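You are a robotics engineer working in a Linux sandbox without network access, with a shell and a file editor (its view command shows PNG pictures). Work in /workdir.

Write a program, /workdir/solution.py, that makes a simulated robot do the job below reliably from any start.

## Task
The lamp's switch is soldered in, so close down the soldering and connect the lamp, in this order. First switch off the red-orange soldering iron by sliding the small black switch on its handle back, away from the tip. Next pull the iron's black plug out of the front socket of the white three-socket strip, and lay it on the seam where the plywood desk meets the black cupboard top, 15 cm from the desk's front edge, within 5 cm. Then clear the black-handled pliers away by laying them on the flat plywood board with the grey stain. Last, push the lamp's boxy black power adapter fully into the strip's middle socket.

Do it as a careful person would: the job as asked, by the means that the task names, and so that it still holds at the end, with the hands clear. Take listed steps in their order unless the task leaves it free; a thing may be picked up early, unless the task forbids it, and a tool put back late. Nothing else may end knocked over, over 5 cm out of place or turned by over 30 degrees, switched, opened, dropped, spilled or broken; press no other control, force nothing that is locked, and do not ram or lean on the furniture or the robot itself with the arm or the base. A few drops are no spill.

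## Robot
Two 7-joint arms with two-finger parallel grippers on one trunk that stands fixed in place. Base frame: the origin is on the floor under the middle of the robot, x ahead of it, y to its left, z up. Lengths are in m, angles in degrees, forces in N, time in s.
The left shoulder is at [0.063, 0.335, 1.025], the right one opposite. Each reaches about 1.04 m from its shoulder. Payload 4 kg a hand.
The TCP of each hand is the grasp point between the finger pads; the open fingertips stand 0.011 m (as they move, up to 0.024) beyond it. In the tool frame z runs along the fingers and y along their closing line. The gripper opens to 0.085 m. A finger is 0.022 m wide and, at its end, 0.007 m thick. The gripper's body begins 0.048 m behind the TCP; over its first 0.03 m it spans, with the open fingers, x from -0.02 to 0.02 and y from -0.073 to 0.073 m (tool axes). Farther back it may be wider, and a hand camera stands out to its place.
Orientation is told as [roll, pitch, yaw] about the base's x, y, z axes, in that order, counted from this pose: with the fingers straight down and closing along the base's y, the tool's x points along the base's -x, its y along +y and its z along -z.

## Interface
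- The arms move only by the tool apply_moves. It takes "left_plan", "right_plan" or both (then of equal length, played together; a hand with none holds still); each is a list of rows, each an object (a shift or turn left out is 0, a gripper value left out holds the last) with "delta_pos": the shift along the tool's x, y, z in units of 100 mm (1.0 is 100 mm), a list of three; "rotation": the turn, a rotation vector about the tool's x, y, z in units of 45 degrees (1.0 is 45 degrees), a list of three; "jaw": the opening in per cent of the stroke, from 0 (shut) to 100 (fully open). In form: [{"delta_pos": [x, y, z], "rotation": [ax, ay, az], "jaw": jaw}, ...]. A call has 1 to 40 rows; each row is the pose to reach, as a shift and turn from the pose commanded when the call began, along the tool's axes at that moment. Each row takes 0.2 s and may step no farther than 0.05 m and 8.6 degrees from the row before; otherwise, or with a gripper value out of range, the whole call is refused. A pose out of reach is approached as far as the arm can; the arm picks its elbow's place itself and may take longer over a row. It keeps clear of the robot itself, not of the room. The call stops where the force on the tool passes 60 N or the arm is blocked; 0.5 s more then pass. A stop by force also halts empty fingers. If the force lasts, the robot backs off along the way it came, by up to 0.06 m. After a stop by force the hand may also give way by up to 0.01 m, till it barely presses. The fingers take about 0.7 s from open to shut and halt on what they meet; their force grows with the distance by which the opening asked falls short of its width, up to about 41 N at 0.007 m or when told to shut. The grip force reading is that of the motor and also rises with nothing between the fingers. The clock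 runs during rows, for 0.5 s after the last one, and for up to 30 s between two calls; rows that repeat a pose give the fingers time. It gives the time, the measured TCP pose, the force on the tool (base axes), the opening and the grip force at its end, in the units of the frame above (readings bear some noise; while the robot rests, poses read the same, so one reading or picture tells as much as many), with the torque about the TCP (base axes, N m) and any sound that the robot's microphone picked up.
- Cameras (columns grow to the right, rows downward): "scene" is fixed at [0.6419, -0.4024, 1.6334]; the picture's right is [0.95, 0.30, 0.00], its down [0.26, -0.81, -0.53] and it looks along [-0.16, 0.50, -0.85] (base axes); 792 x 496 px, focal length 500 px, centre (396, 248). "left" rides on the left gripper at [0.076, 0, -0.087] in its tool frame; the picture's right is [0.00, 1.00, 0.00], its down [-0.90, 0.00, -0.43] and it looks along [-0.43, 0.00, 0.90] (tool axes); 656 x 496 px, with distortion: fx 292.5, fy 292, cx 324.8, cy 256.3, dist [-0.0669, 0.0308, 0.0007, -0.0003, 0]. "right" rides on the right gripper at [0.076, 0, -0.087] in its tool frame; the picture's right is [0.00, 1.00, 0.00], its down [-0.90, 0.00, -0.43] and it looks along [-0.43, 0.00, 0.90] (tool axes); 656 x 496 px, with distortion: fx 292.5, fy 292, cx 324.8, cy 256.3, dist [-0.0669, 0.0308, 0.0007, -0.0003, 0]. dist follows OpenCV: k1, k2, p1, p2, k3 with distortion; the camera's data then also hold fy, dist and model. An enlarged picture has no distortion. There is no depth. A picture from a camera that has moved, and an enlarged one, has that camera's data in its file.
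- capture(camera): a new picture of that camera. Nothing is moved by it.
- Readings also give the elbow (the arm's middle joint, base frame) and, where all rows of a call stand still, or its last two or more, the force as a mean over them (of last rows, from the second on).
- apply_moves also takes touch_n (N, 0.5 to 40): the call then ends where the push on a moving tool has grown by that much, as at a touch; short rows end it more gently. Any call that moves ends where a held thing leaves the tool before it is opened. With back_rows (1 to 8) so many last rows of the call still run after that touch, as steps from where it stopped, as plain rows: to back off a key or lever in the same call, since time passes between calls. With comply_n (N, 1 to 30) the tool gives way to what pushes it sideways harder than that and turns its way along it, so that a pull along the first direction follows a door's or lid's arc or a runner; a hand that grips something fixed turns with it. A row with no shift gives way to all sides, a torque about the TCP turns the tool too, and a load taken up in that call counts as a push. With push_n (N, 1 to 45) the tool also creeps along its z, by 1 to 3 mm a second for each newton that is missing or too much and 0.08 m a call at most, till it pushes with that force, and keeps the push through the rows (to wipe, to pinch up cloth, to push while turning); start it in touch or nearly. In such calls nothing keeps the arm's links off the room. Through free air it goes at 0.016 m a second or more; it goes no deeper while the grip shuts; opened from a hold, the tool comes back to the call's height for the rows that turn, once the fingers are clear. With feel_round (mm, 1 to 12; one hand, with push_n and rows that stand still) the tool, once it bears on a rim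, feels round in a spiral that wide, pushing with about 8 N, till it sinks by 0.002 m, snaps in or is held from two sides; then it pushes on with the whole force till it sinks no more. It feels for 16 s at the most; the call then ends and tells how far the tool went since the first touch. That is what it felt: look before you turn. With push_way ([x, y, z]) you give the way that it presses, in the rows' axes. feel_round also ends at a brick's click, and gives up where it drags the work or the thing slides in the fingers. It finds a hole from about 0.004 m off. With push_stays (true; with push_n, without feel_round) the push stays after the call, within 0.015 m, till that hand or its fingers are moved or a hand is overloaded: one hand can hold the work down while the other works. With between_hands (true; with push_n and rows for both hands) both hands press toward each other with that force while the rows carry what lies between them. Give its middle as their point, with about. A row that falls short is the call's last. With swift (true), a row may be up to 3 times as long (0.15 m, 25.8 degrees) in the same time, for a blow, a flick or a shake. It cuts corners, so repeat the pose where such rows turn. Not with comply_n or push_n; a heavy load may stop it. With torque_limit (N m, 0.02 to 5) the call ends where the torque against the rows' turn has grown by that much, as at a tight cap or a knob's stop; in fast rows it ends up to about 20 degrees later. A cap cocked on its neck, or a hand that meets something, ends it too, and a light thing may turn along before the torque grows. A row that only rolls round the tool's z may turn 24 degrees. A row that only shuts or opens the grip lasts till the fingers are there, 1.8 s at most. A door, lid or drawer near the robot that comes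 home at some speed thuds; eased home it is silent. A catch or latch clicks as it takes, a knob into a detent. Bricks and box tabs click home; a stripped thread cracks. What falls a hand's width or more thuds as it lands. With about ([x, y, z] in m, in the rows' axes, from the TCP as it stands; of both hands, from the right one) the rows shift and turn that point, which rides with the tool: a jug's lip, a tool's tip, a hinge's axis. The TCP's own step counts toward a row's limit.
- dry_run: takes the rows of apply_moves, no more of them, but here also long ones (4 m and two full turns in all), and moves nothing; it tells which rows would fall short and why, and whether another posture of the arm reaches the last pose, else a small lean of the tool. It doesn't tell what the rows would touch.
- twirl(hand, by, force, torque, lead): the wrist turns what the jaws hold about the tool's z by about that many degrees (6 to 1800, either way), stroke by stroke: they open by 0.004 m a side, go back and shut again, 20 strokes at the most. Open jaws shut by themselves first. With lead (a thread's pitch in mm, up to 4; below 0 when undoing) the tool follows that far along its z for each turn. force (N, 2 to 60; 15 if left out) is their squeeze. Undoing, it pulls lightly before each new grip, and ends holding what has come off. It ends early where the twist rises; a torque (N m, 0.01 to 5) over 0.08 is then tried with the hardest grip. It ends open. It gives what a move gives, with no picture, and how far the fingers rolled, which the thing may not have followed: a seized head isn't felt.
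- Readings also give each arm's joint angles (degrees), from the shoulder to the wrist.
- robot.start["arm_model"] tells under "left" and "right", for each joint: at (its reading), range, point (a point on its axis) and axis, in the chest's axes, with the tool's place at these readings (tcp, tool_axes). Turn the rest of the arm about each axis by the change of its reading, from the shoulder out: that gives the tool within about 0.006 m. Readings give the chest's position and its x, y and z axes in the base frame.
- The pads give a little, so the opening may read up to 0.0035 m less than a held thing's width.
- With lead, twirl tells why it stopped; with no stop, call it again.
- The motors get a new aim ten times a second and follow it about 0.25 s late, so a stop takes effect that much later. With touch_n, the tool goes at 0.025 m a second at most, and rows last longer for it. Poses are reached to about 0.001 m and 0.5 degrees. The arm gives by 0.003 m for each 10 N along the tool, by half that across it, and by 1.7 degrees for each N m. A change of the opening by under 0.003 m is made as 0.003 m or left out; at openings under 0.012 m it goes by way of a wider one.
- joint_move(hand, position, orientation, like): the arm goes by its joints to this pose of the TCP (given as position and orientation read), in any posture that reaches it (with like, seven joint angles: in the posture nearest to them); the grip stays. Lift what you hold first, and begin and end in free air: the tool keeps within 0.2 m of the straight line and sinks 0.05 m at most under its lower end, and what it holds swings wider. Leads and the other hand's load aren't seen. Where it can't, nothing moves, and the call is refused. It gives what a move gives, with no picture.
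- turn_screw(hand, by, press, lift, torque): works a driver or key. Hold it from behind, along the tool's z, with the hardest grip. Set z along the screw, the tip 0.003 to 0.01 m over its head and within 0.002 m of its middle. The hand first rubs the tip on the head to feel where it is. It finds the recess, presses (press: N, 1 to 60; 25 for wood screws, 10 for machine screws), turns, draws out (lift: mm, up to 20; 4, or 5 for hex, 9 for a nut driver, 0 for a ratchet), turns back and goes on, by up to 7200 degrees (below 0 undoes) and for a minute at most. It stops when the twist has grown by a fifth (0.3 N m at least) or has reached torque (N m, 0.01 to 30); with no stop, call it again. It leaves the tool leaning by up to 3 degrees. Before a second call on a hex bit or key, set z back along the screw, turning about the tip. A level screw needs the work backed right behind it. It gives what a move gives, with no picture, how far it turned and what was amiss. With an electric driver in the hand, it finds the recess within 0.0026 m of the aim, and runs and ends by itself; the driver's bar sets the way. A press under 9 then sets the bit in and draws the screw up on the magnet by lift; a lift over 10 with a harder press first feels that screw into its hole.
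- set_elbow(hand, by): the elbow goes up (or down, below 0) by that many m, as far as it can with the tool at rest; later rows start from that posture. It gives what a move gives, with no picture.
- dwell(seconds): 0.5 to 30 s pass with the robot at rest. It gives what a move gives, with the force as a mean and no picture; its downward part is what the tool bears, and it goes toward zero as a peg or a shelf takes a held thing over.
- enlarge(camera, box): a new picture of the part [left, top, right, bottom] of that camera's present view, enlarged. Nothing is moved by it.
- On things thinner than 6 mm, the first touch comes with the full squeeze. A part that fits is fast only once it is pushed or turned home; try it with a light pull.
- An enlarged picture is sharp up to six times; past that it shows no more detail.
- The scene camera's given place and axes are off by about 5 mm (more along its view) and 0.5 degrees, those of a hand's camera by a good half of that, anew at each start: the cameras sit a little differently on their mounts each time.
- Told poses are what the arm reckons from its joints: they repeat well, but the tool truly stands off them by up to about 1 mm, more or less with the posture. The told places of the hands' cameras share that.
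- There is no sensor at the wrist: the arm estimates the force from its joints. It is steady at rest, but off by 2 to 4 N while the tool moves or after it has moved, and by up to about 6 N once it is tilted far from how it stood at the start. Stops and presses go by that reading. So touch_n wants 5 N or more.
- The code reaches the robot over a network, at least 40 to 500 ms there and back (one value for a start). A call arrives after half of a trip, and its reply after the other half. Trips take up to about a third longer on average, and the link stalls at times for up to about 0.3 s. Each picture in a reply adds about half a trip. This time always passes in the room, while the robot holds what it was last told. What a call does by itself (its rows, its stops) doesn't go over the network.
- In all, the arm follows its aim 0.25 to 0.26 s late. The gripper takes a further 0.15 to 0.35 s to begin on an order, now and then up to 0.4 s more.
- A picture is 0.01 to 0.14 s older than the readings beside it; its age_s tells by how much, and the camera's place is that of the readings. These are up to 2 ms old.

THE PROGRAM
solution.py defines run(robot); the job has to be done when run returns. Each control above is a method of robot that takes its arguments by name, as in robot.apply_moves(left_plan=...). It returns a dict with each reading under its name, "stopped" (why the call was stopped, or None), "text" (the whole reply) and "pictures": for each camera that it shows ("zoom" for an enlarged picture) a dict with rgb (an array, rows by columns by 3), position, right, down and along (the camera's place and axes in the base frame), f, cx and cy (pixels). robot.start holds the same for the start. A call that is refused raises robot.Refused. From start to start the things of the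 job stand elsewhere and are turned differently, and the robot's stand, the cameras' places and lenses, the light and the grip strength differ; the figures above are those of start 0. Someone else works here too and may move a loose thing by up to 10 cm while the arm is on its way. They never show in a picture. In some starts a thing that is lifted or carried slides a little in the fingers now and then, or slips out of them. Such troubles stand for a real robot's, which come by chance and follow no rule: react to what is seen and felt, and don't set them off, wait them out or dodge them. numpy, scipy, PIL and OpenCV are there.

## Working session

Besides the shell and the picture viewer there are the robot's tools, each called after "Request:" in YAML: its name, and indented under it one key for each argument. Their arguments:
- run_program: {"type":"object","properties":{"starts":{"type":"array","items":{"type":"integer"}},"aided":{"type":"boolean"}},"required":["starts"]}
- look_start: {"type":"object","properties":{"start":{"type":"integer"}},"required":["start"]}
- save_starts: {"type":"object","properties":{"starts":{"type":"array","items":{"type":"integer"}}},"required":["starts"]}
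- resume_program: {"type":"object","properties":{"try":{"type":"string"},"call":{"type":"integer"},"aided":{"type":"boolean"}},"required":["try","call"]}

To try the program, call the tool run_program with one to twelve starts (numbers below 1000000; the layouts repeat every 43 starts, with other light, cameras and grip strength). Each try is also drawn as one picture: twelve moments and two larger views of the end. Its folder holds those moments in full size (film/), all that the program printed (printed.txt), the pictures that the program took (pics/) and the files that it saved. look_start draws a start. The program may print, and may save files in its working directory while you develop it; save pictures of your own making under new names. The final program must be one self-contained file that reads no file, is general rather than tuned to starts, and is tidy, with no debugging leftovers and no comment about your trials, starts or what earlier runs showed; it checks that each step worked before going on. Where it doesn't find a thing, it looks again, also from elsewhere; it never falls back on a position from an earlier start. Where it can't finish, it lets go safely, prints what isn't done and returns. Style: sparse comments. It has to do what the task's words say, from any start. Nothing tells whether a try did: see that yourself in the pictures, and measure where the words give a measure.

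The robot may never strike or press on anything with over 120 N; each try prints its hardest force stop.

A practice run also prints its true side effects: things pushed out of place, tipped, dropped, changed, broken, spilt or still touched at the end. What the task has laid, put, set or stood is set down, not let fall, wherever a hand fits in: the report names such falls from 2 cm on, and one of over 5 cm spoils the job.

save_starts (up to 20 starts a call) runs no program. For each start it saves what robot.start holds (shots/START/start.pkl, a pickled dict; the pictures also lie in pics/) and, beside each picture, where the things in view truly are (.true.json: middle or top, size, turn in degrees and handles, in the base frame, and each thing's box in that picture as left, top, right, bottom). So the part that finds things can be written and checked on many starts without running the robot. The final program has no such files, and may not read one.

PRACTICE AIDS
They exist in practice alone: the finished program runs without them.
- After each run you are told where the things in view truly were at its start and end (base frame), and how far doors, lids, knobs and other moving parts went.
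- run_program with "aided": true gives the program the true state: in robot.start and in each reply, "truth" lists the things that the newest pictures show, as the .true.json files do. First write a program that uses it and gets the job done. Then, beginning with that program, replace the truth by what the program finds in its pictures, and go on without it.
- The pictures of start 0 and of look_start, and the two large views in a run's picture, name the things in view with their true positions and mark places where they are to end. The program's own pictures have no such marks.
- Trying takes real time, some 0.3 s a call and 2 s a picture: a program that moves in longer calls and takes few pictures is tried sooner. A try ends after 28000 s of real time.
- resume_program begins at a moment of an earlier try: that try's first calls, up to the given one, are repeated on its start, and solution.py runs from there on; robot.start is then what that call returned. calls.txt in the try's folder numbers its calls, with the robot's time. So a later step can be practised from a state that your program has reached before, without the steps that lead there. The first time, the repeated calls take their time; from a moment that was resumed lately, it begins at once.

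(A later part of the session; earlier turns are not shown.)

```bash
cd /workdir && ls && ls runs | tail -5 && wc -l src/*.py && cat src/a_core.py
```

```text
dev
pics
runs
shots
solution.py
src
start0
025_start109
025_start110
025_start111
026_start102
027_start102
  229 src/a_core.py
  281 src/b_find.py
  211 src/c_arm.py
  338 src/d_job.py
 1059 total
"""Switch off and unplug the soldering iron, clear the pliers away, plug in the lamp."""
from contextlib import suppress
from types import SimpleNamespace

import cv2
import numpy as np
from scipy import ndimage, optimize
from scipy.spatial.transform import Rotation

UP = np.array([0.0, 0.0, 1.0])
TOOL_AT_ZERO = np.diag([-1.0, 1.0, -1.0])
CAMERA_PLACE = np.array([0.076, 0.0, -0.087])
CAMERA_AXES = np.array([[0.0, -0.9028, -0.4301], [1.0, 0.0, 0.0], [0.0, -0.4301, 0.9028]])
FINGER_SLOPE = 0.115  # image slope (down over along) from which the fingers hide the view
STROKE = 0.085
ARM_SPAN, WRIST_TO_TCP = 0.72, 0.31
TUCKED = np.array([1.0, 0.0, 2.0, 0.0, -0.7, 0.0, 0.7])  # joint degrees for each degree of an elbow's swing
WIDE_ELBOW = (48, 62)  # keeps a hand that leans far from flipping its wrist, which would swing the elbow to the wall
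REACHED_AREA = ([0.25, -0.7], [1.1, 0.7])

SLIDER_HEIGHT = 0.036
SLIDER_OFF = 0.028  # from the black collar to the middle of a slider that has gone back
STRIP_HEIGHT, SOCKET_PITCH = 0.030, 0.090
BOARD_SIZE = (0.22, 0.15, 0.018)
SEAM_DISTANCE = 0.15
ADAPTER_SIZE = np.array([0.040, 0.062, 0.030])  # along the row of pins, across it, along the pins
PIN_SPACING, PIN_LENGTH = 0.019, 0.018
SOCKET_MARKS = np.array([[PIN_SPACING / 2, 0, 0], [-PIN_SPACING / 2, 0, 0], [0, 0.031, 0], [0, -0.031, 0]])
PLUG_SIZE = np.array([0.036, 0.040, 0.024])  # along the row of pins, along the cord, along the pins
ROUNDING = 0.005
BOX_CORNERS = np.array([[x, y, z] for x in (-1, 1) for y in (-1, 1) for z in (-1, 1)])
CIRCLE = np.array([[np.cos(a), np.sin(a)] for a in np.radians(range(0, 360, 20))])


class Failed(Exception):
    """The job can't go on."""


class Missed(Exception):
    """This attempt at a step went wrong; another may work."""


# ---------------------------------------------------------------- geometry

def unit(v):
    return np.asarray(v, float) / np.linalg.norm(v)


def level(angle):
    return np.array([np.cos(np.radians(angle)), np.sin(np.radians(angle)), 0.0])


def bearing(v):
    return float(np.degrees(np.arctan2(v[1], v[0])))


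def wrap(angle, period=360.0):
    return (angle + period / 2) % period - period / 2


def at_height(p, z):
    return np.array([p[0], p[1], z])


def flat_distance(a, b):
    return float(np.hypot(a[0] - b[0], a[1] - b[1]))


def turn(rotvec):
    return Rotation.from_rotvec(rotvec, degrees=True).as_matrix()


def turn_between(a, b):
    return Rotation.from_matrix(a.T @ b).as_rotvec(degrees=True)


def climb(score, start, steps):
    """The nearest maximum of a score, and its value."""
    simplex = np.r_[[np.zeros(len(steps))], np.eye(len(steps))]
    best = optimize.minimize(lambda p: -score(start + p * steps), simplex[0], method="Nelder-Mead",
                             options={"initial_simplex": simplex, "xatol": 0.03, "fatol": 1e-3})
    return start + best.x * steps, -best.fun


def tool_axes(heading, lean=0.0):
    """Camera on the side `heading`; the fingers lean toward that side (below 0: away from it)."""
    s, c = np.sin(np.radians(lean)), np.cos(np.radians(lean))
    x, z = level(heading) * c + UP * s, level(heading) * s - UP * c
    return np.column_stack([x, np.cross(z, x), z])


def tip_length(opening):
    return float(np.interp(opening, [0, 0.03, 0.045, 0.061, STROKE], [0.024, 0.0236, 0.0218, 0.0186, 0.011]))


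def lowest_corner(axes, opening):
    """From the TCP to the middle of the fingertips' lowest edge."""
    side = 0.0 if abs(axes[2, 0]) < 0.02 else -np.sign(axes[2, 0])
    return axes @ [0.011 * side, 0.0, tip_length(opening)]


def viewpoint(target, distance, axes):
    """TCP place that puts the target in the middle of the picture's unhidden part."""
    ray = axes @ CAMERA_AXES @ unit([0.0, -0.31, 1.0])
    return target - distance * ray - axes @ CAMERA_PLACE


# ---------------------------------------------------------------- pictures

class View:
    """A picture with its camera; `mount` corrects the told place of a hand camera."""

    def __init__(self, picture, mount=None):
        self.rgb = np.ascontiguousarray(picture["rgb"])
        self.grey = cv2.cvtColor(self.rgb, cv2.COLOR_RGB2GRAY).astype(np.float32)
        self.light = cv2.GaussianBlur(np.log(self.grey + 12), (0, 0), 1.5)
        told = np.column_stack([picture[k] for k in ("right", "down", "along")])
        self.axes = self.told_axes = Rotation.from_matrix(told).as_matrix()
        self.place = self.told_place = np.array(picture["position"], float)
        self.on_hand = mount is not None
        if self.on_hand:
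            self.place = self.place + self.axes @ mount[:3]
            self.axes = self.axes @ turn(mount[3:])
        self.focal = np.array([picture["f"], picture.get("fy", picture["f"])], float)
        self.centre = np.array([picture["cx"], picture["cy"]], float)
        self.dist = np.array(picture.get("dist", np.zeros(5)), float)

    def slopes(self, points):
        local = (np.asarray(points, float) - self.place) @ self.axes
        return local[..., :2] / np.maximum(local[..., 2:], 1e-4)

    def project(self, points):
        x, y = np.moveaxis(np.clip(self.slopes(points), -1.6, 1.6), -1, 0)
        k1, k2, p1, p2, k3 = self.dist
        r = x * x + y * y
        gain = 1 + r * (k1 + r * (k2 + r * k3))
        bent = [x * gain + 2 * p1 * x * y + p2 * (r + 2 * x * x), y * gain + 2 * p2 * x * y + p1 * (r + 2 * y * y)]
        return np.stack(bent, -1) * self.focal + self.centre - 0.5

    def sample(self, image, pixels):
        pixels = pixels.astype(np.float32)
        return cv2.remap(image, pixels[..., 0], pixels[..., 1], cv2.INTER_LINEAR, borderMode=cv2.BORDER_REPLICATE)

    def inside(self, pixels):
        return np.all((pixels >= 2) & (pixels <= np.array(self.grey.shape[::-1]) - 3), -1)

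    def plan(self, z, finest):
        """All that the view shows of the plane at height z within the arms' reach."""
        height, width = self.grey.shape
        slopes = (np.array([[0, 0], [width, 0], [0, height], [width, height]]) - self.centre) / self.focal
        if self.on_hand:
            slopes[:, 1] = np.minimum(slopes[:, 1], FINGER_SLOPE)
        rays = np.c_[slopes, np.ones(4)] @ self.axes.T
        corners = self.place + rays * (self.place[2] - z) / np.maximum(-rays[:, 2:], 0.05)
        low, high = np.clip([corners.min(0)[:2], corners.max(0)[:2]], *REACHED_AREA)
        size = np.maximum(high - low, 0.05)
        return Plan(self, at_height((low + high) / 2, z), size, max(finest, np.sqrt(size.prod()) / 600))

    def shift_to_height(self, point, z):
        """The point on the same line of sight at another height."""
        ray = point - self.place
        return self.place + ray * (z - self.place[2]) / ray[2]


class Plan:
    """A view redrawn from above on a level plane; columns run along `angle`, rows to the left of it."""

    def __init__(self, view, middle, size, step, angle=0.0):
        self.view, self.step = view, step
        self.basis = np.array([level(angle), level(angle + 90)])
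        count = np.round(np.broadcast_to(size, 2) / step).astype(int)
        self.corner = np.asarray(middle, float) - (count - 1) / 2 * step @ self.basis
        self.points = self.world(np.stack(np.meshgrid(*map(np.arange, count)), -1))
        pixels = view.project(self.points)
        self.seen = view.inside(pixels)
        if view.on_hand:
            self.seen &= view.slopes(self.points)[..., 1] < FINGER_SLOPE
        shrink = step * view.focal[0] / np.linalg.norm(middle - view.place)
        source = view.rgb.astype(np.float32)
        if shrink > 1.3:
            source = cv2.GaussianBlur(source, (0, 0), 0.4 * shrink)
        self.rgb = view.sample(source, pixels)
        self.grey = self.rgb.mean(2)
        red, green, blue = np.moveaxis(self.rgb + 8, -1, 0)
        self.red, self.warm = (red - green) / (red + green), (red - blue) / (red + blue)

    def world(self, pixels):
        return self.corner + np.asarray(pixels, float) * self.step @ self.basis

    def pixel(self, points):
        return (np.asarray(points, float) - self.corner) @ self.basis.T / self.step

    def at(self, image, points):
        columns, rows = np.moveaxis(self.pixel(points), -1, 0)
        return ndimage.map_coordinates(image, [rows, columns], order=1, output=float)

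    def blur(self, image, sigma):
        return cv2.GaussianBlur(image.astype(np.float32), (0, 0), sigma / self.step)

    def morph(self, image, operation, width):
        n = int(width / self.step) // 2 * 2 + 1
        kernel = cv2.getStructuringElement(cv2.MORPH_ELLIPSE, (n, n))
        if image.dtype == bool:
            return cv2.morphologyEx(image.astype(np.uint8), operation, kernel) > 0
        return cv2.morphologyEx(image, operation, kernel)

    def blobs(self, mask, least_area):
        """Connected parts of a mask, each with its smallest enclosing rectangle."""
        count, labels, stats, middles = cv2.connectedComponentsWithStats(mask.astype(np.uint8))
        found = []
        for i in range(1, count):
            area = stats[i, cv2.CC_STAT_AREA] * self.step ** 2
            if area < least_area:
                continue
            part = labels == i
            corners = self.world(cv2.boxPoints(cv2.minAreaRect(cv2.findNonZero(part.astype(np.uint8)))))
            short, long = sorted([corners[1] - corners[0], corners[2] - corners[1]], key=np.linalg.norm)
            found.append(SimpleNamespace(
                mask=part, area=area, centroid=self.world(middles[i]), middle=corners.mean(0), angle=bearing(long),
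                length=np.linalg.norm(long) + self.step, width=np.linalg.norm(short) + self.step))
        return found

    def boxes(self, masks, length, width, slack):
        """The blobs in these masks that are full rectangles of about this size, the best first."""
        def misfit(b):
            return max(abs(b.length - length), abs(b.width - width)) / slack + 3 * (1 - b.area / b.length / b.width)

        blobs = [b for mask in masks for b in self.blobs(ndimage.binary_fill_holes(mask), 0.6 * length * width)]
        return sorted((b for b in blobs if misfit(b) < 1.5), key=misfit)
```

```bash
cd /workdir && cat src/b_find.py
```

```text
# ---------------------------------------------------------------- finding things

def desk_height(first, second):
    """The level plane on which two views from different places agree best."""
    middle = (first.place + second.place) / 2

    def agreement(z):
        plans = [Plan(view, at_height(middle, z) + [0.04, 0, 0], (0.3, 0.6), 0.002) for view in (first, second)]
        a, b = (np.log(plan.grey + 10) - plan.blur(np.log(plan.grey + 10), 0.006) for plan in plans)
        ab, aa, bb = (plans[0].blur(product, 0.01) for product in (a * b, a * a + 2e-4, b * b + 2e-4))
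        return np.sum((np.maximum(ab, 0) ** 2 / (aa * bb))[plans[0].seen & plans[1].seen])

    rough = max(np.arange(0.55, 0.95, 0.006), key=agreement)
    return float(max(rough + np.arange(-0.005, 0.0055, 0.001), key=agreement))


def find_iron(view, desk):
    plan = view.plan(desk + 0.018, 0.0005)
    handles = [b for b in plan.blobs(plan.morph((plan.red > 0.27) & plan.seen, cv2.MORPH_CLOSE, 0.012), 0.002)
               if 0.09 < b.length < 0.155 and 0.024 < b.width < 0.044]
    if not handles:
        return None
    handle = max(handles, key=lambda b: b.area)
    rows, columns = np.nonzero(handle.mask)
    angle = np.degrees(np.angle(np.sum((columns - columns.mean() + 1j * (rows - rows.mean())) ** 2))) / 2
    top = Plan(view, at_height(handle.middle, desk + SLIDER_HEIGHT - 0.002), (0.17, 0.06), 0.0004, angle)
    red = top.blur(top.red, 0.0005) > 0.62 * np.percentile(top.red, 90)
    inner = top.morph(ndimage.binary_fill_holes(top.morph(red, cv2.MORPH_CLOSE, 0.013)), cv2.MORPH_ERODE, 0.002)
    for spot in top.blobs(top.morph(inner & ~red, cv2.MORPH_OPEN, 0.005), 4e-5):
        offset = (spot.middle - handle.middle) @ level(angle)
        if abs(offset) > 0.01 and spot.length < 0.017:
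            back = -np.sign(offset) * level(angle)
            ahead = np.arange(0.012, 0.045, 0.0002)
            lines = spot.middle - ahead[:, None, None] * back + np.outer([-0.004, 0.004], level(angle + 90))
            neck = top.at(top.rgb[..., 0], lines).mean(1)
            collar = np.argmax(neck < 0.6 * neck[:25].mean())
            if 0.018 < ahead[collar] < 0.036:
                return SimpleNamespace(place=handle.middle, back=back, slider=spot.middle, set_back=ahead[collar])
    return None


def find_strip(view, desk):
    plan = view.plan(desk + STRIP_HEIGHT, 0.001)
    blue = plan.rgb[..., 2] * plan.seen
    masks = (plan.morph(plan.morph(blue > share * np.percentile(blue, 98), cv2.MORPH_OPEN, 0.011), cv2.MORPH_CLOSE, 0.03)
             for share in (0.45, 0.55, 0.65, 0.75))
    for b in plan.boxes(masks, 3 * SOCKET_PITCH, 0.095, 0.03):
        on, beside = (b.middle + np.array([[x, y, 0] for x in np.linspace(-length, length, 8) for y in (-width, width)])
                      @ turn(UP * b.angle).T for length, width in ((0.12, 0.03), (0.1, 0.075)))
        white = blue > 0.7 * np.median(blue[b.mask])
        if plan.at(white, on).mean() > 0.7 and plan.at(plan.seen & ~white, beside).mean() > 0.8:
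            return SimpleNamespace(place=b.middle, along=level(wrap(b.angle, 180)))
    return None


def socket_marks(view, socket):
    """Where a free socket's two holes and two screws appear on the plane of its face."""
    plan = Plan(view, socket.place, (0.08, 0.12), 0.00025, bearing(socket.along))
    grey = plan.blur(plan.grey, 0.0003)
    dark = 1 - grey / np.maximum(plan.morph(grey, cv2.MORPH_CLOSE, 0.01), 1)
    marks, soft = SOCKET_MARKS[:, :2] @ plan.basis, plan.blur(dark, 0.0015)
    middles = plan.points[np.linalg.norm(plan.points - socket.place, axis=-1) < 0.022][::3]
    fits = np.min([plan.at(soft, middles + mark) for mark in marks], 0)
    if fits.max() < 0.07:
        return None
    found = []
    for mark, share in zip(middles[fits.argmax()] + marks, (0.35, 0.35, 0.6, 0.6)):
        for _ in range(3):
            near = np.linalg.norm(plan.points - mark, axis=-1) < 0.004
            mark = plan.points[near & (dark > share * dark[near].max())].mean(0)
        found.append(mark)
    return np.array(found)


def fit_socket(sightings, socket):
    """The socket's pose and the camera's true seat on the hand that explain all sightings best."""
    def residuals(p):
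        marks = socket.place + p[6:9] + SOCKET_MARKS @ turn(UP * p[9]).T
        terms = [p[:3] / 0.003, p[3:6] / 0.35, p[6:9] / 0.02]
        for view, seen in sightings:
            local = ((marks - view.told_place) @ view.told_axes - p[:3]) @ turn(p[3:6])
            miss = local[:, :2] - view.slopes(seen) * local[:, 2:]
            terms += [miss.mean(0) / 0.0005, (miss - miss.mean(0)).ravel() / 0.00015]
        return np.concatenate(terms)

    p = optimize.least_squares(residuals, np.r_[np.zeros(9), bearing(socket.along)], loss="soft_l1",
                               x_scale=[0.003] * 3 + [0.3] * 3 + [0.003] * 3 + [1]).x
    return SimpleNamespace(place=socket.place + p[6:9], along=level(p[9])), p[:6]


def find_board(view, desk):
    plan = view.plan(desk + BOARD_SIZE[2], 0.001)
    wood = (plan.warm > 0.6 * np.percentile(plan.warm[plan.seen], 80)) & plan.seen
    light = plan.morph(plan.rgb[..., 0] * wood, cv2.MORPH_OPEN, 0.008)
    levels = np.percentile(light, 99) * np.arange(0.6, 0.96, 0.04)
    for b in plan.boxes((plan.morph(light > t, cv2.MORPH_OPEN, 0.02) for t in levels), *BOARD_SIZE[:2], 0.02):
        if np.percentile(plan.warm[b.mask], 4) < 0.9 * np.median(plan.warm[b.mask]):
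            return SimpleNamespace(place=b.middle, angle=b.angle)
    return None


def pliers_half(side):
    """Points on one handle with its jaw, and points beside them; x runs from the pivot along the shut jaws."""
    spine = np.array([[-0.036, 0.0134], [-0.097, 0.0256], [-0.120, 0.021]])
    x = np.linspace(-0.123, -0.034, 14)
    handle = np.c_[x, np.interp(-x, -spine[:, 0], spine[:, 1])]
    on = np.r_[handle + [0, 0.003], handle - [0, 0.003], [[0, 0], [0, 0], [0.012, -0.003], [0.024, -0.003]]]
    off = np.r_[handle + [0, 0.016], handle[:10] - [0, 0.016], [[-0.133, 0.018]] * 3, [[0.03, -0.016], [0, 0.019]]]
    return [np.c_[points * [1, side], np.zeros(len(points))] for points in (on, off)]


def find_pliers(view, desk):
    plan = view.plan(desk + 0.007, 0.0015)
    woody = plan.rgb[..., 0] - plan.rgb[..., 2]
    around = plan.morph(plan.blur(woody, 0.002), cv2.MORPH_CLOSE, 0.05)
    foreign = plan.blur(np.clip(1 - woody / np.maximum(around, 25), 0, 1) * plan.seen, 0.0015)
    halves = {side: pliers_half(side) for side in (1, -1)}

    def score(x, y, heading, spread):
        total = 0.0
        for side, (on, off) in halves.items():
            axes = turn(UP * (heading - side * spread / 2))
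            total += np.diff([plan.at(foreign, [x, y, 0] + p @ axes.T).mean() for p in (off, on)])[0]
        return total / 2

    coarse, radius, maps = cv2.resize(foreign, None, fx=0.5, fy=0.5, interpolation=cv2.INTER_AREA), 48, {}
    for side, points in halves.items():
        kernels = np.zeros((72, 2 * radius + 1, 2 * radius + 1), np.float32)
        for k, kernel in enumerate(kernels):
            for sign, p in zip((1, -1), points):
                columns, rows, _ = np.round(p @ turn(UP * 5 * k).T / (2 * plan.step) + radius).astype(int).T
                np.add.at(kernel, (rows, columns), sign / len(p))
        maps[side] = np.array([cv2.filter2D(coarse, -1, k, borderType=cv2.BORDER_CONSTANT) for k in kernels])
    pairs = [np.minimum(maps[1], np.roll(maps[-1], -gap, 0)) for gap in range(10)]
    gap = int(np.argmax([pair.max() for pair in pairs]))
    k, row, column = np.unravel_index(pairs[gap].argmax(), pairs[gap].shape)
    guess = np.r_[plan.world(2 * np.array([column, row]) + 0.5)[:2], 5 * k + 2.5 * gap, 5 * gap]
    best, value = climb(lambda p: score(*p), guess, [0.003, 0.003, 2, 3])
    if value < 0.58:
        return None
    pivot, heading, spread = at_height(best, desk), best[2], max(best[3], 0.0)
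    return SimpleNamespace(place=pivot - 0.036 * level(heading), pivot=pivot, heading=heading, spread=spread, value=value)


def find_seam(view, desk):
    """The place on the seam at the asked distance from the desk's front edge."""
    plan = view.plan(desk, 0.002)
    wood = (plan.warm > 0.72 * np.percentile(plan.warm[plan.seen], 85)) & plan.seen
    black = (plan.grey < 0.5 * np.median(plan.grey[wood])) & ~wood & plan.seen
    areas = [plan.blobs(plan.morph(plan.morph(mask, cv2.MORPH_CLOSE, 0.014), cv2.MORPH_OPEN, 0.04), 0.015)
             for mask in (wood, black)]
    if not all(areas):
        return None
    wood, black = (max(blobs, key=lambda b: b.area).mask for blobs in areas)
    gap = ndimage.distance_transform_edt(~black) * plan.step
    edge = wood & ~ndimage.binary_erosion(wood) & (gap < 0.12)
    if edge.sum() * plan.step < 0.15:
        return None
    border, point = plan.points[edge], np.median(plan.points[edge], 0)
    along = level(min(np.arange(-45, 45, 0.5), key=lambda a: np.minimum(abs((border - point) @ level(a + 90)), 0.005).sum()))
    across = np.cross(UP, along) * np.sign((plan.points[black].mean(0) - point) @ np.cross(UP, along))
    inside = plan.points[wood] - point
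    corner = point + along * np.percentile(inside[inside @ across > -0.15] @ along, 0.5)
    if np.mean(abs((border - point) @ across) < 0.004) < 0.35 or not plan.at(plan.seen, [corner - 0.025 * along])[0]:
        return None
    return SimpleNamespace(place=corner + SEAM_DISTANCE * along + across * gap[edge].min() / 2, across=across)


def dark_boxes(plan, length, width, slack):
    """Matt black things, on wood or on the still darker cupboard top."""
    smooth = ndimage.median_filter(plan.grey, int(0.005 / plan.step) // 2 * 2 + 1)
    neutral = (plan.blur(plan.warm, 0.002) < 0.2) & plan.seen
    masks = (plan.morph(neutral & (smooth > t) & (smooth < 2 * t), cv2.MORPH_OPEN, 0.016)
             for t in np.geomspace(16, 70, 12))
    return plan.boxes(masks, length, width, slack)


def outline_steps(view, centre, axes, size, reach):
    """The step in brightness across each part of the outline that a rounded box in this pose would have."""
    scale = view.focal[0] / np.linalg.norm(centre - view.place)
    corners = view.project(centre + (BOX_CORNERS * (size / 2 - ROUNDING)) @ axes.T)
    hull = cv2.convexHull(np.float32(corners[:, None] + ROUNDING * scale * CIRCLE).reshape(-1, 2))[:, 0]
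    hull = np.r_[hull, hull[:1]]
    run = np.r_[0, np.cumsum(np.hypot(*np.diff(hull, axis=0).T))]
    rim = np.array([np.interp(np.arange(64) / 64 * run[-1], run, c) for c in hull.T])
    normal = (np.roll(rim, 1, 1) - np.roll(rim, -1, 1))[::-1].T * [1, -1] / (run[-1] / 32)
    samples = view.sample(view.light, rim.T + np.linspace(-reach, reach, 6)[:, None, None] * scale * normal)
    return abs(ndimage.uniform_filter1d(samples[:3].mean(0) - samples[3:].mean(0), 5, mode="wrap"))


def outline_strength(views, centre, axes, size, reach):
    steps = np.array([outline_steps(view, centre, axes, size, reach) for view in views])
    return float(np.mean(steps / (steps + 0.12)))


def box_axes(yaw, roll, pitch=0.0):
    return Rotation.from_euler("ZXY", [yaw, pitch, roll], degrees=True).as_matrix()


def fit_box(views, size, pose, free):
    """Improves the `free` entries of a box's pose (place, yaw, roll, pitch) till its outline fits all views."""
    pose, steps = np.array(pose, float), np.array([0.003, 0.003, 0.004, 8, 10, 8])

    def strength(values, reach):
        pose[free] = values
        return outline_strength(views, pose[:3], box_axes(*pose[3:]), size, reach)

    for reach in (0.004, 0.0013):
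        pose[free], value = climb(lambda values: strength(values, reach), pose[free], steps[free] * reach / 0.004)
    return value, pose


def dark_places(view, near, longest):
    """Middles of the matt black patches that a view shows around a place."""
    plan = Plan(view, near, 0.26, 0.001)
    smooth = ndimage.median_filter(plan.grey, 5)
    neutral, places = (plan.blur(plan.warm, 0.002) < 0.2) & plan.seen, []
    for t in np.geomspace(16, 70, 12):
        for b in plan.blobs(plan.morph(neutral & (smooth > t) & (smooth < 2.5 * t), cv2.MORPH_OPEN, 0.018), 0.0005):
            if b.length < longest and all(flat_distance(b.middle, place) > 0.006 for place in places):
                places.append(b.middle)
    return places


def find_plug(views, near, cord):
    """The plug's pose from views on several sides, the first from above; `cord` is about the way its cord leaves."""
    rough = [fit_box(views[:1], PLUG_SIZE, [*place, cord - 90 + yaw, 0, 0], [0, 1, 3])
             for place in dark_places(views[0], near, 0.06) for yaw in (-28, 0, 28)]
    fits = []
    for _, pose in sorted(rough, key=lambda fit: -fit[0])[:6]:
        for roll in (0, 57, -57):
            line = [views[0].shift_to_height(pose[:3], near[2] + rise) for rise in np.arange(-0.02, 0.04, 0.004)]
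            place = max(line, key=lambda p: outline_strength(views, p, box_axes(pose[3], roll), PLUG_SIZE, 0.004))
            fits.append(fit_box(views, PLUG_SIZE, [*place, pose[3], roll, 0], [0, 1, 2, 3, 4, 5]))
    value, pose = max(fits, key=lambda fit: fit[0], default=(0, None))
    _log('NOTE plug', round(value, 3), None if pose is None else (pose[:3].round(4).tolist(), pose[3:].round().tolist()))
    if value < 0.5:
        return None
    return SimpleNamespace(place=pose[:3], yaw=pose[3], roll=wrap(pose[4], 180), tilt=np.hypot(*wrap(pose[4:], 180)))


def adapter_stands_in(view, socket):
    plan = Plan(view, socket.place + UP * (ADAPTER_SIZE[2] + 0.003), (0.07, 0.076), 0.0005, bearing(socket.along))
    dark = plan.morph(plan.grey < 0.5 * np.percentile(plan.grey, 80), cv2.MORPH_CLOSE, 0.006)
    return any(flat_distance(b.middle, socket.place) < 0.005 and abs(wrap(b.angle - bearing(socket.along) - 90, 180)) < 8
               for b in plan.boxes([plan.morph(dark, cv2.MORPH_OPEN, 0.012)], ADAPTER_SIZE[1], ADAPTER_SIZE[0], 0.007))


def pin_gleam(view, centre, axes):
    """How much brighter than its sides the upper pin of an adapter in this pose is."""
    blue = view.rgb[..., 2].astype(np.float32)
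    across, along = np.meshgrid(np.arange(-12, 12.5, 0.5) / 1000, np.linspace(0.020, 0.030, 6))
    local = np.stack([np.full_like(across, PIN_SPACING / 2), across, along], -1)
    profile = np.log(view.sample(blue, view.project(centre + local @ axes.T)).mean(0) + 20)
    return profile[14:35].max() - max(np.median(profile[:12]), np.median(profile[-12:]))


def find_adapter(view, desk):
    plan = view.plan(desk + ADAPTER_SIZE[0] - 0.003, 0.0006)
    for b in dark_boxes(plan, ADAPTER_SIZE[1], ADAPTER_SIZE[2], 0.012):
        centre = at_height(b.middle, desk + ADAPTER_SIZE[0] / 2)
        axes = max((tool_axes(b.angle + side, 90) for side in (90, -90)), key=lambda a: pin_gleam(view, centre, a))
        if pin_gleam(view, centre, axes) > 0.3:
            return SimpleNamespace(place=centre, axes=axes)
    return None


def held_adapter_centre(view, centre, axes):
    """Where the held adapter is, near `centre`, from its two long edges against the white strip."""
    sight = unit((centre - view.place) @ axes * [1, 0, 1])
    across = np.array([sight[2], 0, -sight[0]])
    corner = np.sign(across) * (ADAPTER_SIZE / 2 - ROUNDING) + ROUNDING * across
    line = np.outer(np.linspace(-0.02, 0.02, 15), [0, 1, 0])
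    inner, outer = (np.r_[line + corner + gap * across, line - corner - gap * across] for gap in (-0.0005, 0.0005))
    steps = np.arange(-0.014, 0.0141, 0.0004)
    shifts = np.array([[x, 0, z] for x in steps for z in steps])
    dark, light = (view.sample(view.light, view.project(centre + (shifts[:, None] + edge) @ axes.T)) for edge in (inner, outer))
    scores = np.tanh(light - dark).reshape(-1, 2, len(line)).mean(2).min(1)
    return centre + axes @ shifts[scores.argmax()] if scores.max() > 0.2 else None
```

```bash
cd /workdir && cat src/c_arm.py dev/rec.py dev/build.sh dev/resume.py dev/ex11.py
```

```text
# ---------------------------------------------------------------- arms

class Arm:
    """One arm and its camera. `place` and `axes` follow the pose that is commanded."""

    def __init__(self, robot, name, readings):
        self.robot, self.name, self.readings = robot, name, readings
        self.side = 1 if name == "left" else -1
        self.tuck = 30 if name == "left" else 0  # the elbow on the wall's side is kept swung inward
        self.shoulder = np.array(readings["arm_model"][name]["point"][1]) + readings["chest position"]
        self.home = np.array([0.5, 0.3 * self.side, 1.1]), tool_axes(0, 12)
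        self.mount = np.zeros(6)
        self.load, self.taken_at, self.snapped = 0.0, None, False
        self.place, self.axes = self.pose()

    def read(self, key):
        return np.array(self.readings[f"{self.name}_{key}"], float)

    def pose(self):
        angles = Rotation.from_euler("xyz", self.read("orientation"), degrees=True)
        return self.read("position"), angles.as_matrix() @ TOOL_AT_ZERO

    def width(self):
        return float(self.read("grip_width"))

    def call(self, control, **arguments):
        reply = getattr(self.robot, control)(**arguments)
        self.readings.update(reply)
        self.snapped |= "snap" in reply["text"].partition("heard:")[2].partition("\n")[0]
        return reply

    def reaches(self, place, axes):
        return np.linalg.norm(place - WRIST_TO_TCP * axes[:, 2] - self.shoulder) < ARM_SPAN

    def is_at(self, place, axes, slack=1.0):
        now, now_axes = self.pose()
        return (np.linalg.norm(now - place) < 0.002 * slack
                and np.linalg.norm(turn_between(now_axes, axes)) < 1.3 * slack)

    def play(self, place, axes=None, opening=None, speed=0.18, spin=38.0, rest=1, **options):
        """Commands a straight line to a pose; returns why it was stopped, or None."""
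        axes = self.axes if axes is None else axes
        while True:
            shift, swing = self.axes.T @ (place - self.place), turn_between(self.axes, axes)
            needed = int(np.ceil(max(1, np.linalg.norm(shift) / speed / 0.2, np.linalg.norm(swing) / spin / 0.2)))
            count = min(needed, 40 - rest)
            shares = [i / needed for i in range(1, count + 1)] + [count / needed] * rest
            rows = [{"delta_pos": (shift * s / 0.1).tolist(), "rotation": (swing * s / 45).tolist()} for s in shares]
            if opening is not None:
                rows[0]["jaw"] = float(np.clip(100 * opening / STROKE, 0, 100))
            stopped = self.call("apply_moves", **{f"{self.name}_plan": rows}, **options)["stopped"]
            if stopped and "row's line" in stopped and np.linalg.norm(swing) < 0.1 and shift.any():
                way = unit(place - self.place)
                self.place = self.place + way * max(way @ (self.pose()[0] - self.place), 0.0)
            elif stopped:
                self.place, self.axes = self.pose()
            else:
                self.place = self.place + self.axes @ shift * shares[-1]
                self.axes = self.axes @ turn(swing * shares[-1])
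            if self.load and self.width() < self.load - 0.007:
                self.load = 0.0
                raise Missed("it slipped out of the fingers")
            if stopped or count == needed:
                return stopped

    def move(self, place, axes=None, opening=None, slack=2.5, **pace):
        """A move through free air."""
        axes = self.axes if axes is None else axes
        for _ in range(2):
            stopped = self.play(place, axes, opening, **pace)
            if self.is_at(place, axes) or stopped and "left the tool" not in stopped:
                break
        if not self.is_at(place, axes, slack):
            raise Missed(f"the {self.name} hand didn't get to its place")

    def travel(self, place, axes, opening=None, elbow=(20, 50), **pace):
        """Like move, but minds the elbow and turns the way round that the wrist allows."""
        if self.tuck and not self.swing_elbow(*elbow) and not self.load:
            self.play(at_height(self.place, max(self.place[2], 1.0)))
            self.make_ready()
        now, then = (bearing(a[:, 1]) + 90 for a in (self.axes, axes))
        sweep = wrap(bearing(place - self.shoulder) - bearing(self.place - self.shoulder))
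        untwisted = now + sweep + self.side * self.read("joint angles")[6]
        then = untwisted + wrap(then - untwisted)
        if abs(then - now) > 140:
            self.play(at_height((self.place + place) / 2, max(self.place[2], place[2])),
                      tool_axes((now + then) / 2, 5), opening, rest=0)
        self.move(place, axes, opening, **pace)

    def swing_elbow(self, least, most):
        """Brings the elbow to between these angles inward of its highest place; fails if it stands outward."""
        place, axes = self.pose()
        line = unit(place - WRIST_TO_TCP * axes[:, 2] - self.shoulder)
        up = unit(UP - line[2] * line)
        elbow = [up, self.side * np.cross(line, up)] @ (self.read("elbow") - self.shoulder)
        if bearing(elbow) > 2 and not least < bearing(elbow) < most:
            rise = np.linalg.norm(elbow) * np.cos(np.radians((least + most) / 2)) - elbow[0]
            with suppress(self.robot.Refused):
                self.call("set_elbow", hand=self.name, by=float(rise * up[2]))
        return bearing(elbow) > 2

    def trim(self, place):
        """Takes out what is left of the error after a move."""
        for _ in range(3):
            error = place - self.pose()[0]
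            if np.linalg.norm(error) > 0.0005:
                self.play(self.place + error)

    def touch(self, place, force=6.0, speed=0.012):
        """Moves until it meets something, and tells whether it did. The force reading jumps, so a stop must repeat."""
        last = None
        for _ in range(4):
            if not self.play(place, speed=speed, rest=0, touch_n=force):
                return False
            if last is not None and np.linalg.norm(self.pose()[0] - last) < 0.002:
                break
            last = self.pose()[0]
        return True

    def pull_up(self, by, most=42.0):
        """Pulls in small steps, giving way sideways; tells whether the hand has risen that far."""
        unloaded, height = self.read("force"), self.pose()[0][2] + by
        for _ in range(18):
            force = self.read("force") - unloaded
            if self.pose()[0][2] > height or -force[2] > most:
                break
            if self.play(self.place + 0.003 * UP + 0.0002 * force * [1, 1, 0]):
                break
        return self.pose()[0][2] > height

    def fingertip(self):
        place, axes = self.pose()
        return place + lowest_corner(axes, self.width())

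    def grip(self, opening):
        self.load = 0.0
        for _ in range(3):
            if not self.play(self.place, opening=opening, rest=0):
                break
        return self.width()

    def close_on(self, least, most):
        width = self.grip(0.0)
        if not least < width < most:
            raise Missed("the grip missed")
        self.load, self.taken_at = width, (self.place, self.axes)

    def let_go(self, by=0.012):
        self.grip(min(self.width() + by, STROKE))
        self.move(self.place - 0.025 * self.axes[:, 2] + 0.005 * UP, speed=0.06)
        self.move(self.place + 0.07 * UP)

    def withdraw(self):
        """Puts back what the hand still holds and takes the hand out of the way."""
        if self.load:
            place, axes = self.taken_at
            if flat_distance(place, self.place) > 0.01:
                self.play(self.place + 0.02 * UP, speed=0.05)
                self.play(at_height(place, max(self.place[2], place[2] + 0.05)), axes, speed=0.1)
            self.touch(place - 0.005 * UP, 6, 0.02)
            self.grip(min(self.width() + 0.016, STROKE))
        self.play(self.place - 0.02 * self.axes[:, 2] + 0.01 * UP, speed=0.05)
        self.play(at_height(self.place, max(self.place[2], min(self.place[2] + 0.1, 1.1))))
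        self.place, self.axes = self.pose()
        self.park()

    def make_ready(self):
        """Goes home by the joints, elbow up, without the upper arm leaning outward on the way."""
        (place, axes), (swivel, lean) = self.home, self.read("joint angles")[:2]
        if lean < 0 and swivel > 10:
            self.call("set_elbow", hand=self.name, by=0.2)
            self.place, self.axes = self.pose()
            self.play(at_height(self.shoulder + 0.34 * unit(self.place - self.shoulder), place[2]))
        facing = bearing(place - self.shoulder)
        like = np.array([-self.side * facing, 25, 0, 85, 0, 75, self.side * facing]) + self.tuck * TUCKED
        if lean < 0 and swivel <= 10 and self.tuck:
            like[:3] = like[0] - 180, -like[1], like[2] - 180
        angles = Rotation.from_matrix(axes @ TOOL_AT_ZERO).as_euler("xyz", degrees=True)
        self.call("joint_move", hand=self.name, position=place.tolist(), orientation=angles.tolist(), like=like.tolist())
        self.place, self.axes = self.pose()
        self.move(place, axes, STROKE)

    def park(self):
        if not self.is_at(*self.home, 3):
            self.travel(*self.home, STROKE)

    def look_at(self, target, distance=0.3, heading=0.0, tilt=0):
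        """Points the camera at the target from straight above, or as steeply as the arm reaches."""
        for tilt in range(tilt, 61, 4):
            axes = turn(tilt * level(bearing(target - self.shoulder) - 90)) @ tool_axes(heading, 8)
            if self.reaches(viewpoint(target, distance, axes), axes):
                break
        self.travel(viewpoint(target, distance, axes), axes, STROKE, slack=15)

    def picture(self):
        return View(self.call("capture", camera=self.name)["pictures"][self.name], self.mount)

    def zoom(self, target, radius):
        """An enlarged picture of everything within `radius` of the target."""
        place, axes = self.pose()
        local = (target - place - axes @ CAMERA_PLACE) @ axes @ CAMERA_AXES
        lens = self.readings["lenses"][self.name]
        half = max(lens["f"] * radius / local[2], 42) * np.array([1.32, 1.0])
        middle = lens["f"] * local[:2] / local[2] + [lens["cx"], lens["cy"]]
        size = np.array(lens["rgb"].shape[1::-1])
        half = np.minimum(half, size / 2)
        middle = np.clip(middle, half, size - half)
        box = [int(v) for v in np.r_[middle - half, middle + half]]
        return View(self.call("enlarge", camera=self.name, box=box)["pictures"]["zoom"], self.mount)

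# ---- dev: record every picture
import pickle, os
_N = [0]
DROP = []
_TAG = ['']
def _log(*a):
    with open('log.txt', 'a') as f: print(*a, file=f)
_old_call = Arm.call
def _call(self, control, **a):
    r = _old_call(self, control, **a)
    if control in ('capture', 'enlarge'):
        for k, p in r['pictures'].items():
            name = f"v{_N[0]:03d}_{_TAG[0]}_{self.name if a.get('camera') != 'scene' else 'scene'}{'z' if k == 'zoom' else ''}"
            state = {k: v for k, v in self.readings.items() if k not in ('pictures', 'lenses', 'arm_model', 'text')}
            pickle.dump(dict(pic=p, state=state, mount=self.mount, desk=globals().get('_DESK')), open(name + '.pkl', 'wb'))
            _log('    PIC', name, [(o['name'][-7:], o['centre'], o.get('yaw'), o.get('tilt')) for o in r.get('truth', []) if o['name'] in ('soldering iron', 'soldering iron plug', 'flat-nose pliers', 'plywood offcut', 'lamp power adapter')])
            _N[0] += 1
    elif control != 'dry_run':
        R = self.readings; n = self.name
        _log('   ', control, n, R[n + '_position'], R[n + '_orientation'], 'F', R[n + '_force'], 'w', R[n + '_grip_width'], 'j', np.round(R[n + '_joint angles']).astype(int).tolist(), 'el', np.round(R[n + '_elbow'], 2).tolist(), r['text'].split('chest axes')[-1].partition('\n')[2].replace('\n',' ~ ').replace('the force on the tool changed by as much as was asked','TOUCH')[:260])
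    return r
Arm.call = _call
cd /workdir && cat src/a_core.py src/b_find.py src/c_arm.py dev/rec.py src/d_job.py $@ > solution.py && python3 -c "import ast;ast.parse(open('solution.py').read())"

def resumed(robot, start, socket):
    S = pickle.load(open(f'/workdir/shots/{start}/start.pkl', 'rb'))
    robot.start.setdefault('arm_model', S['arm_model'])
    robot.start['pictures'] = S['pictures']
    job = Job(robot)
    job.desk = 0.75
    job.socket = SimpleNamespace(place=np.array(socket), along=level(0))
    job.plug_place = job.front = job.socket.place - [0.09, 0, 0]
    job.seam = SimpleNamespace(place=job.socket.place + [-0.146, -0.072, -0.03], across=level(90))
    return job
def run(robot):
    job = resumed(robot, 0, SOCKET); _TAG[0] = 'unplug'
    for k, drop in enumerate(DROPS):
        DROP[:] = [drop] if drop else []
        if k:   # put it back on the front socket's face
            plug = job.locate_plug(); arm = job.left
            axes = tool_axes(plug.yaw + 90); place = plug.place + (0.007 - tip_length(0.04)) * axes[:, 2]
            arm.travel(place + 0.05 * UP, axes, 0.058); arm.touch(place, 7, 0.02); arm.close_on(0.032, 0.044)
            arm.move(place + 0.045 * UP); to = at_height(job.front + [0, 0.005, 0], place[2] + 0.036)
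            arm.move(to, tool_axes(90)); arm.touch(to - 0.012 * UP, 5); arm.let_go(); job.plug_place = job.front
        _log('== drop', drop)
        job.attempt(job.unplug)
```

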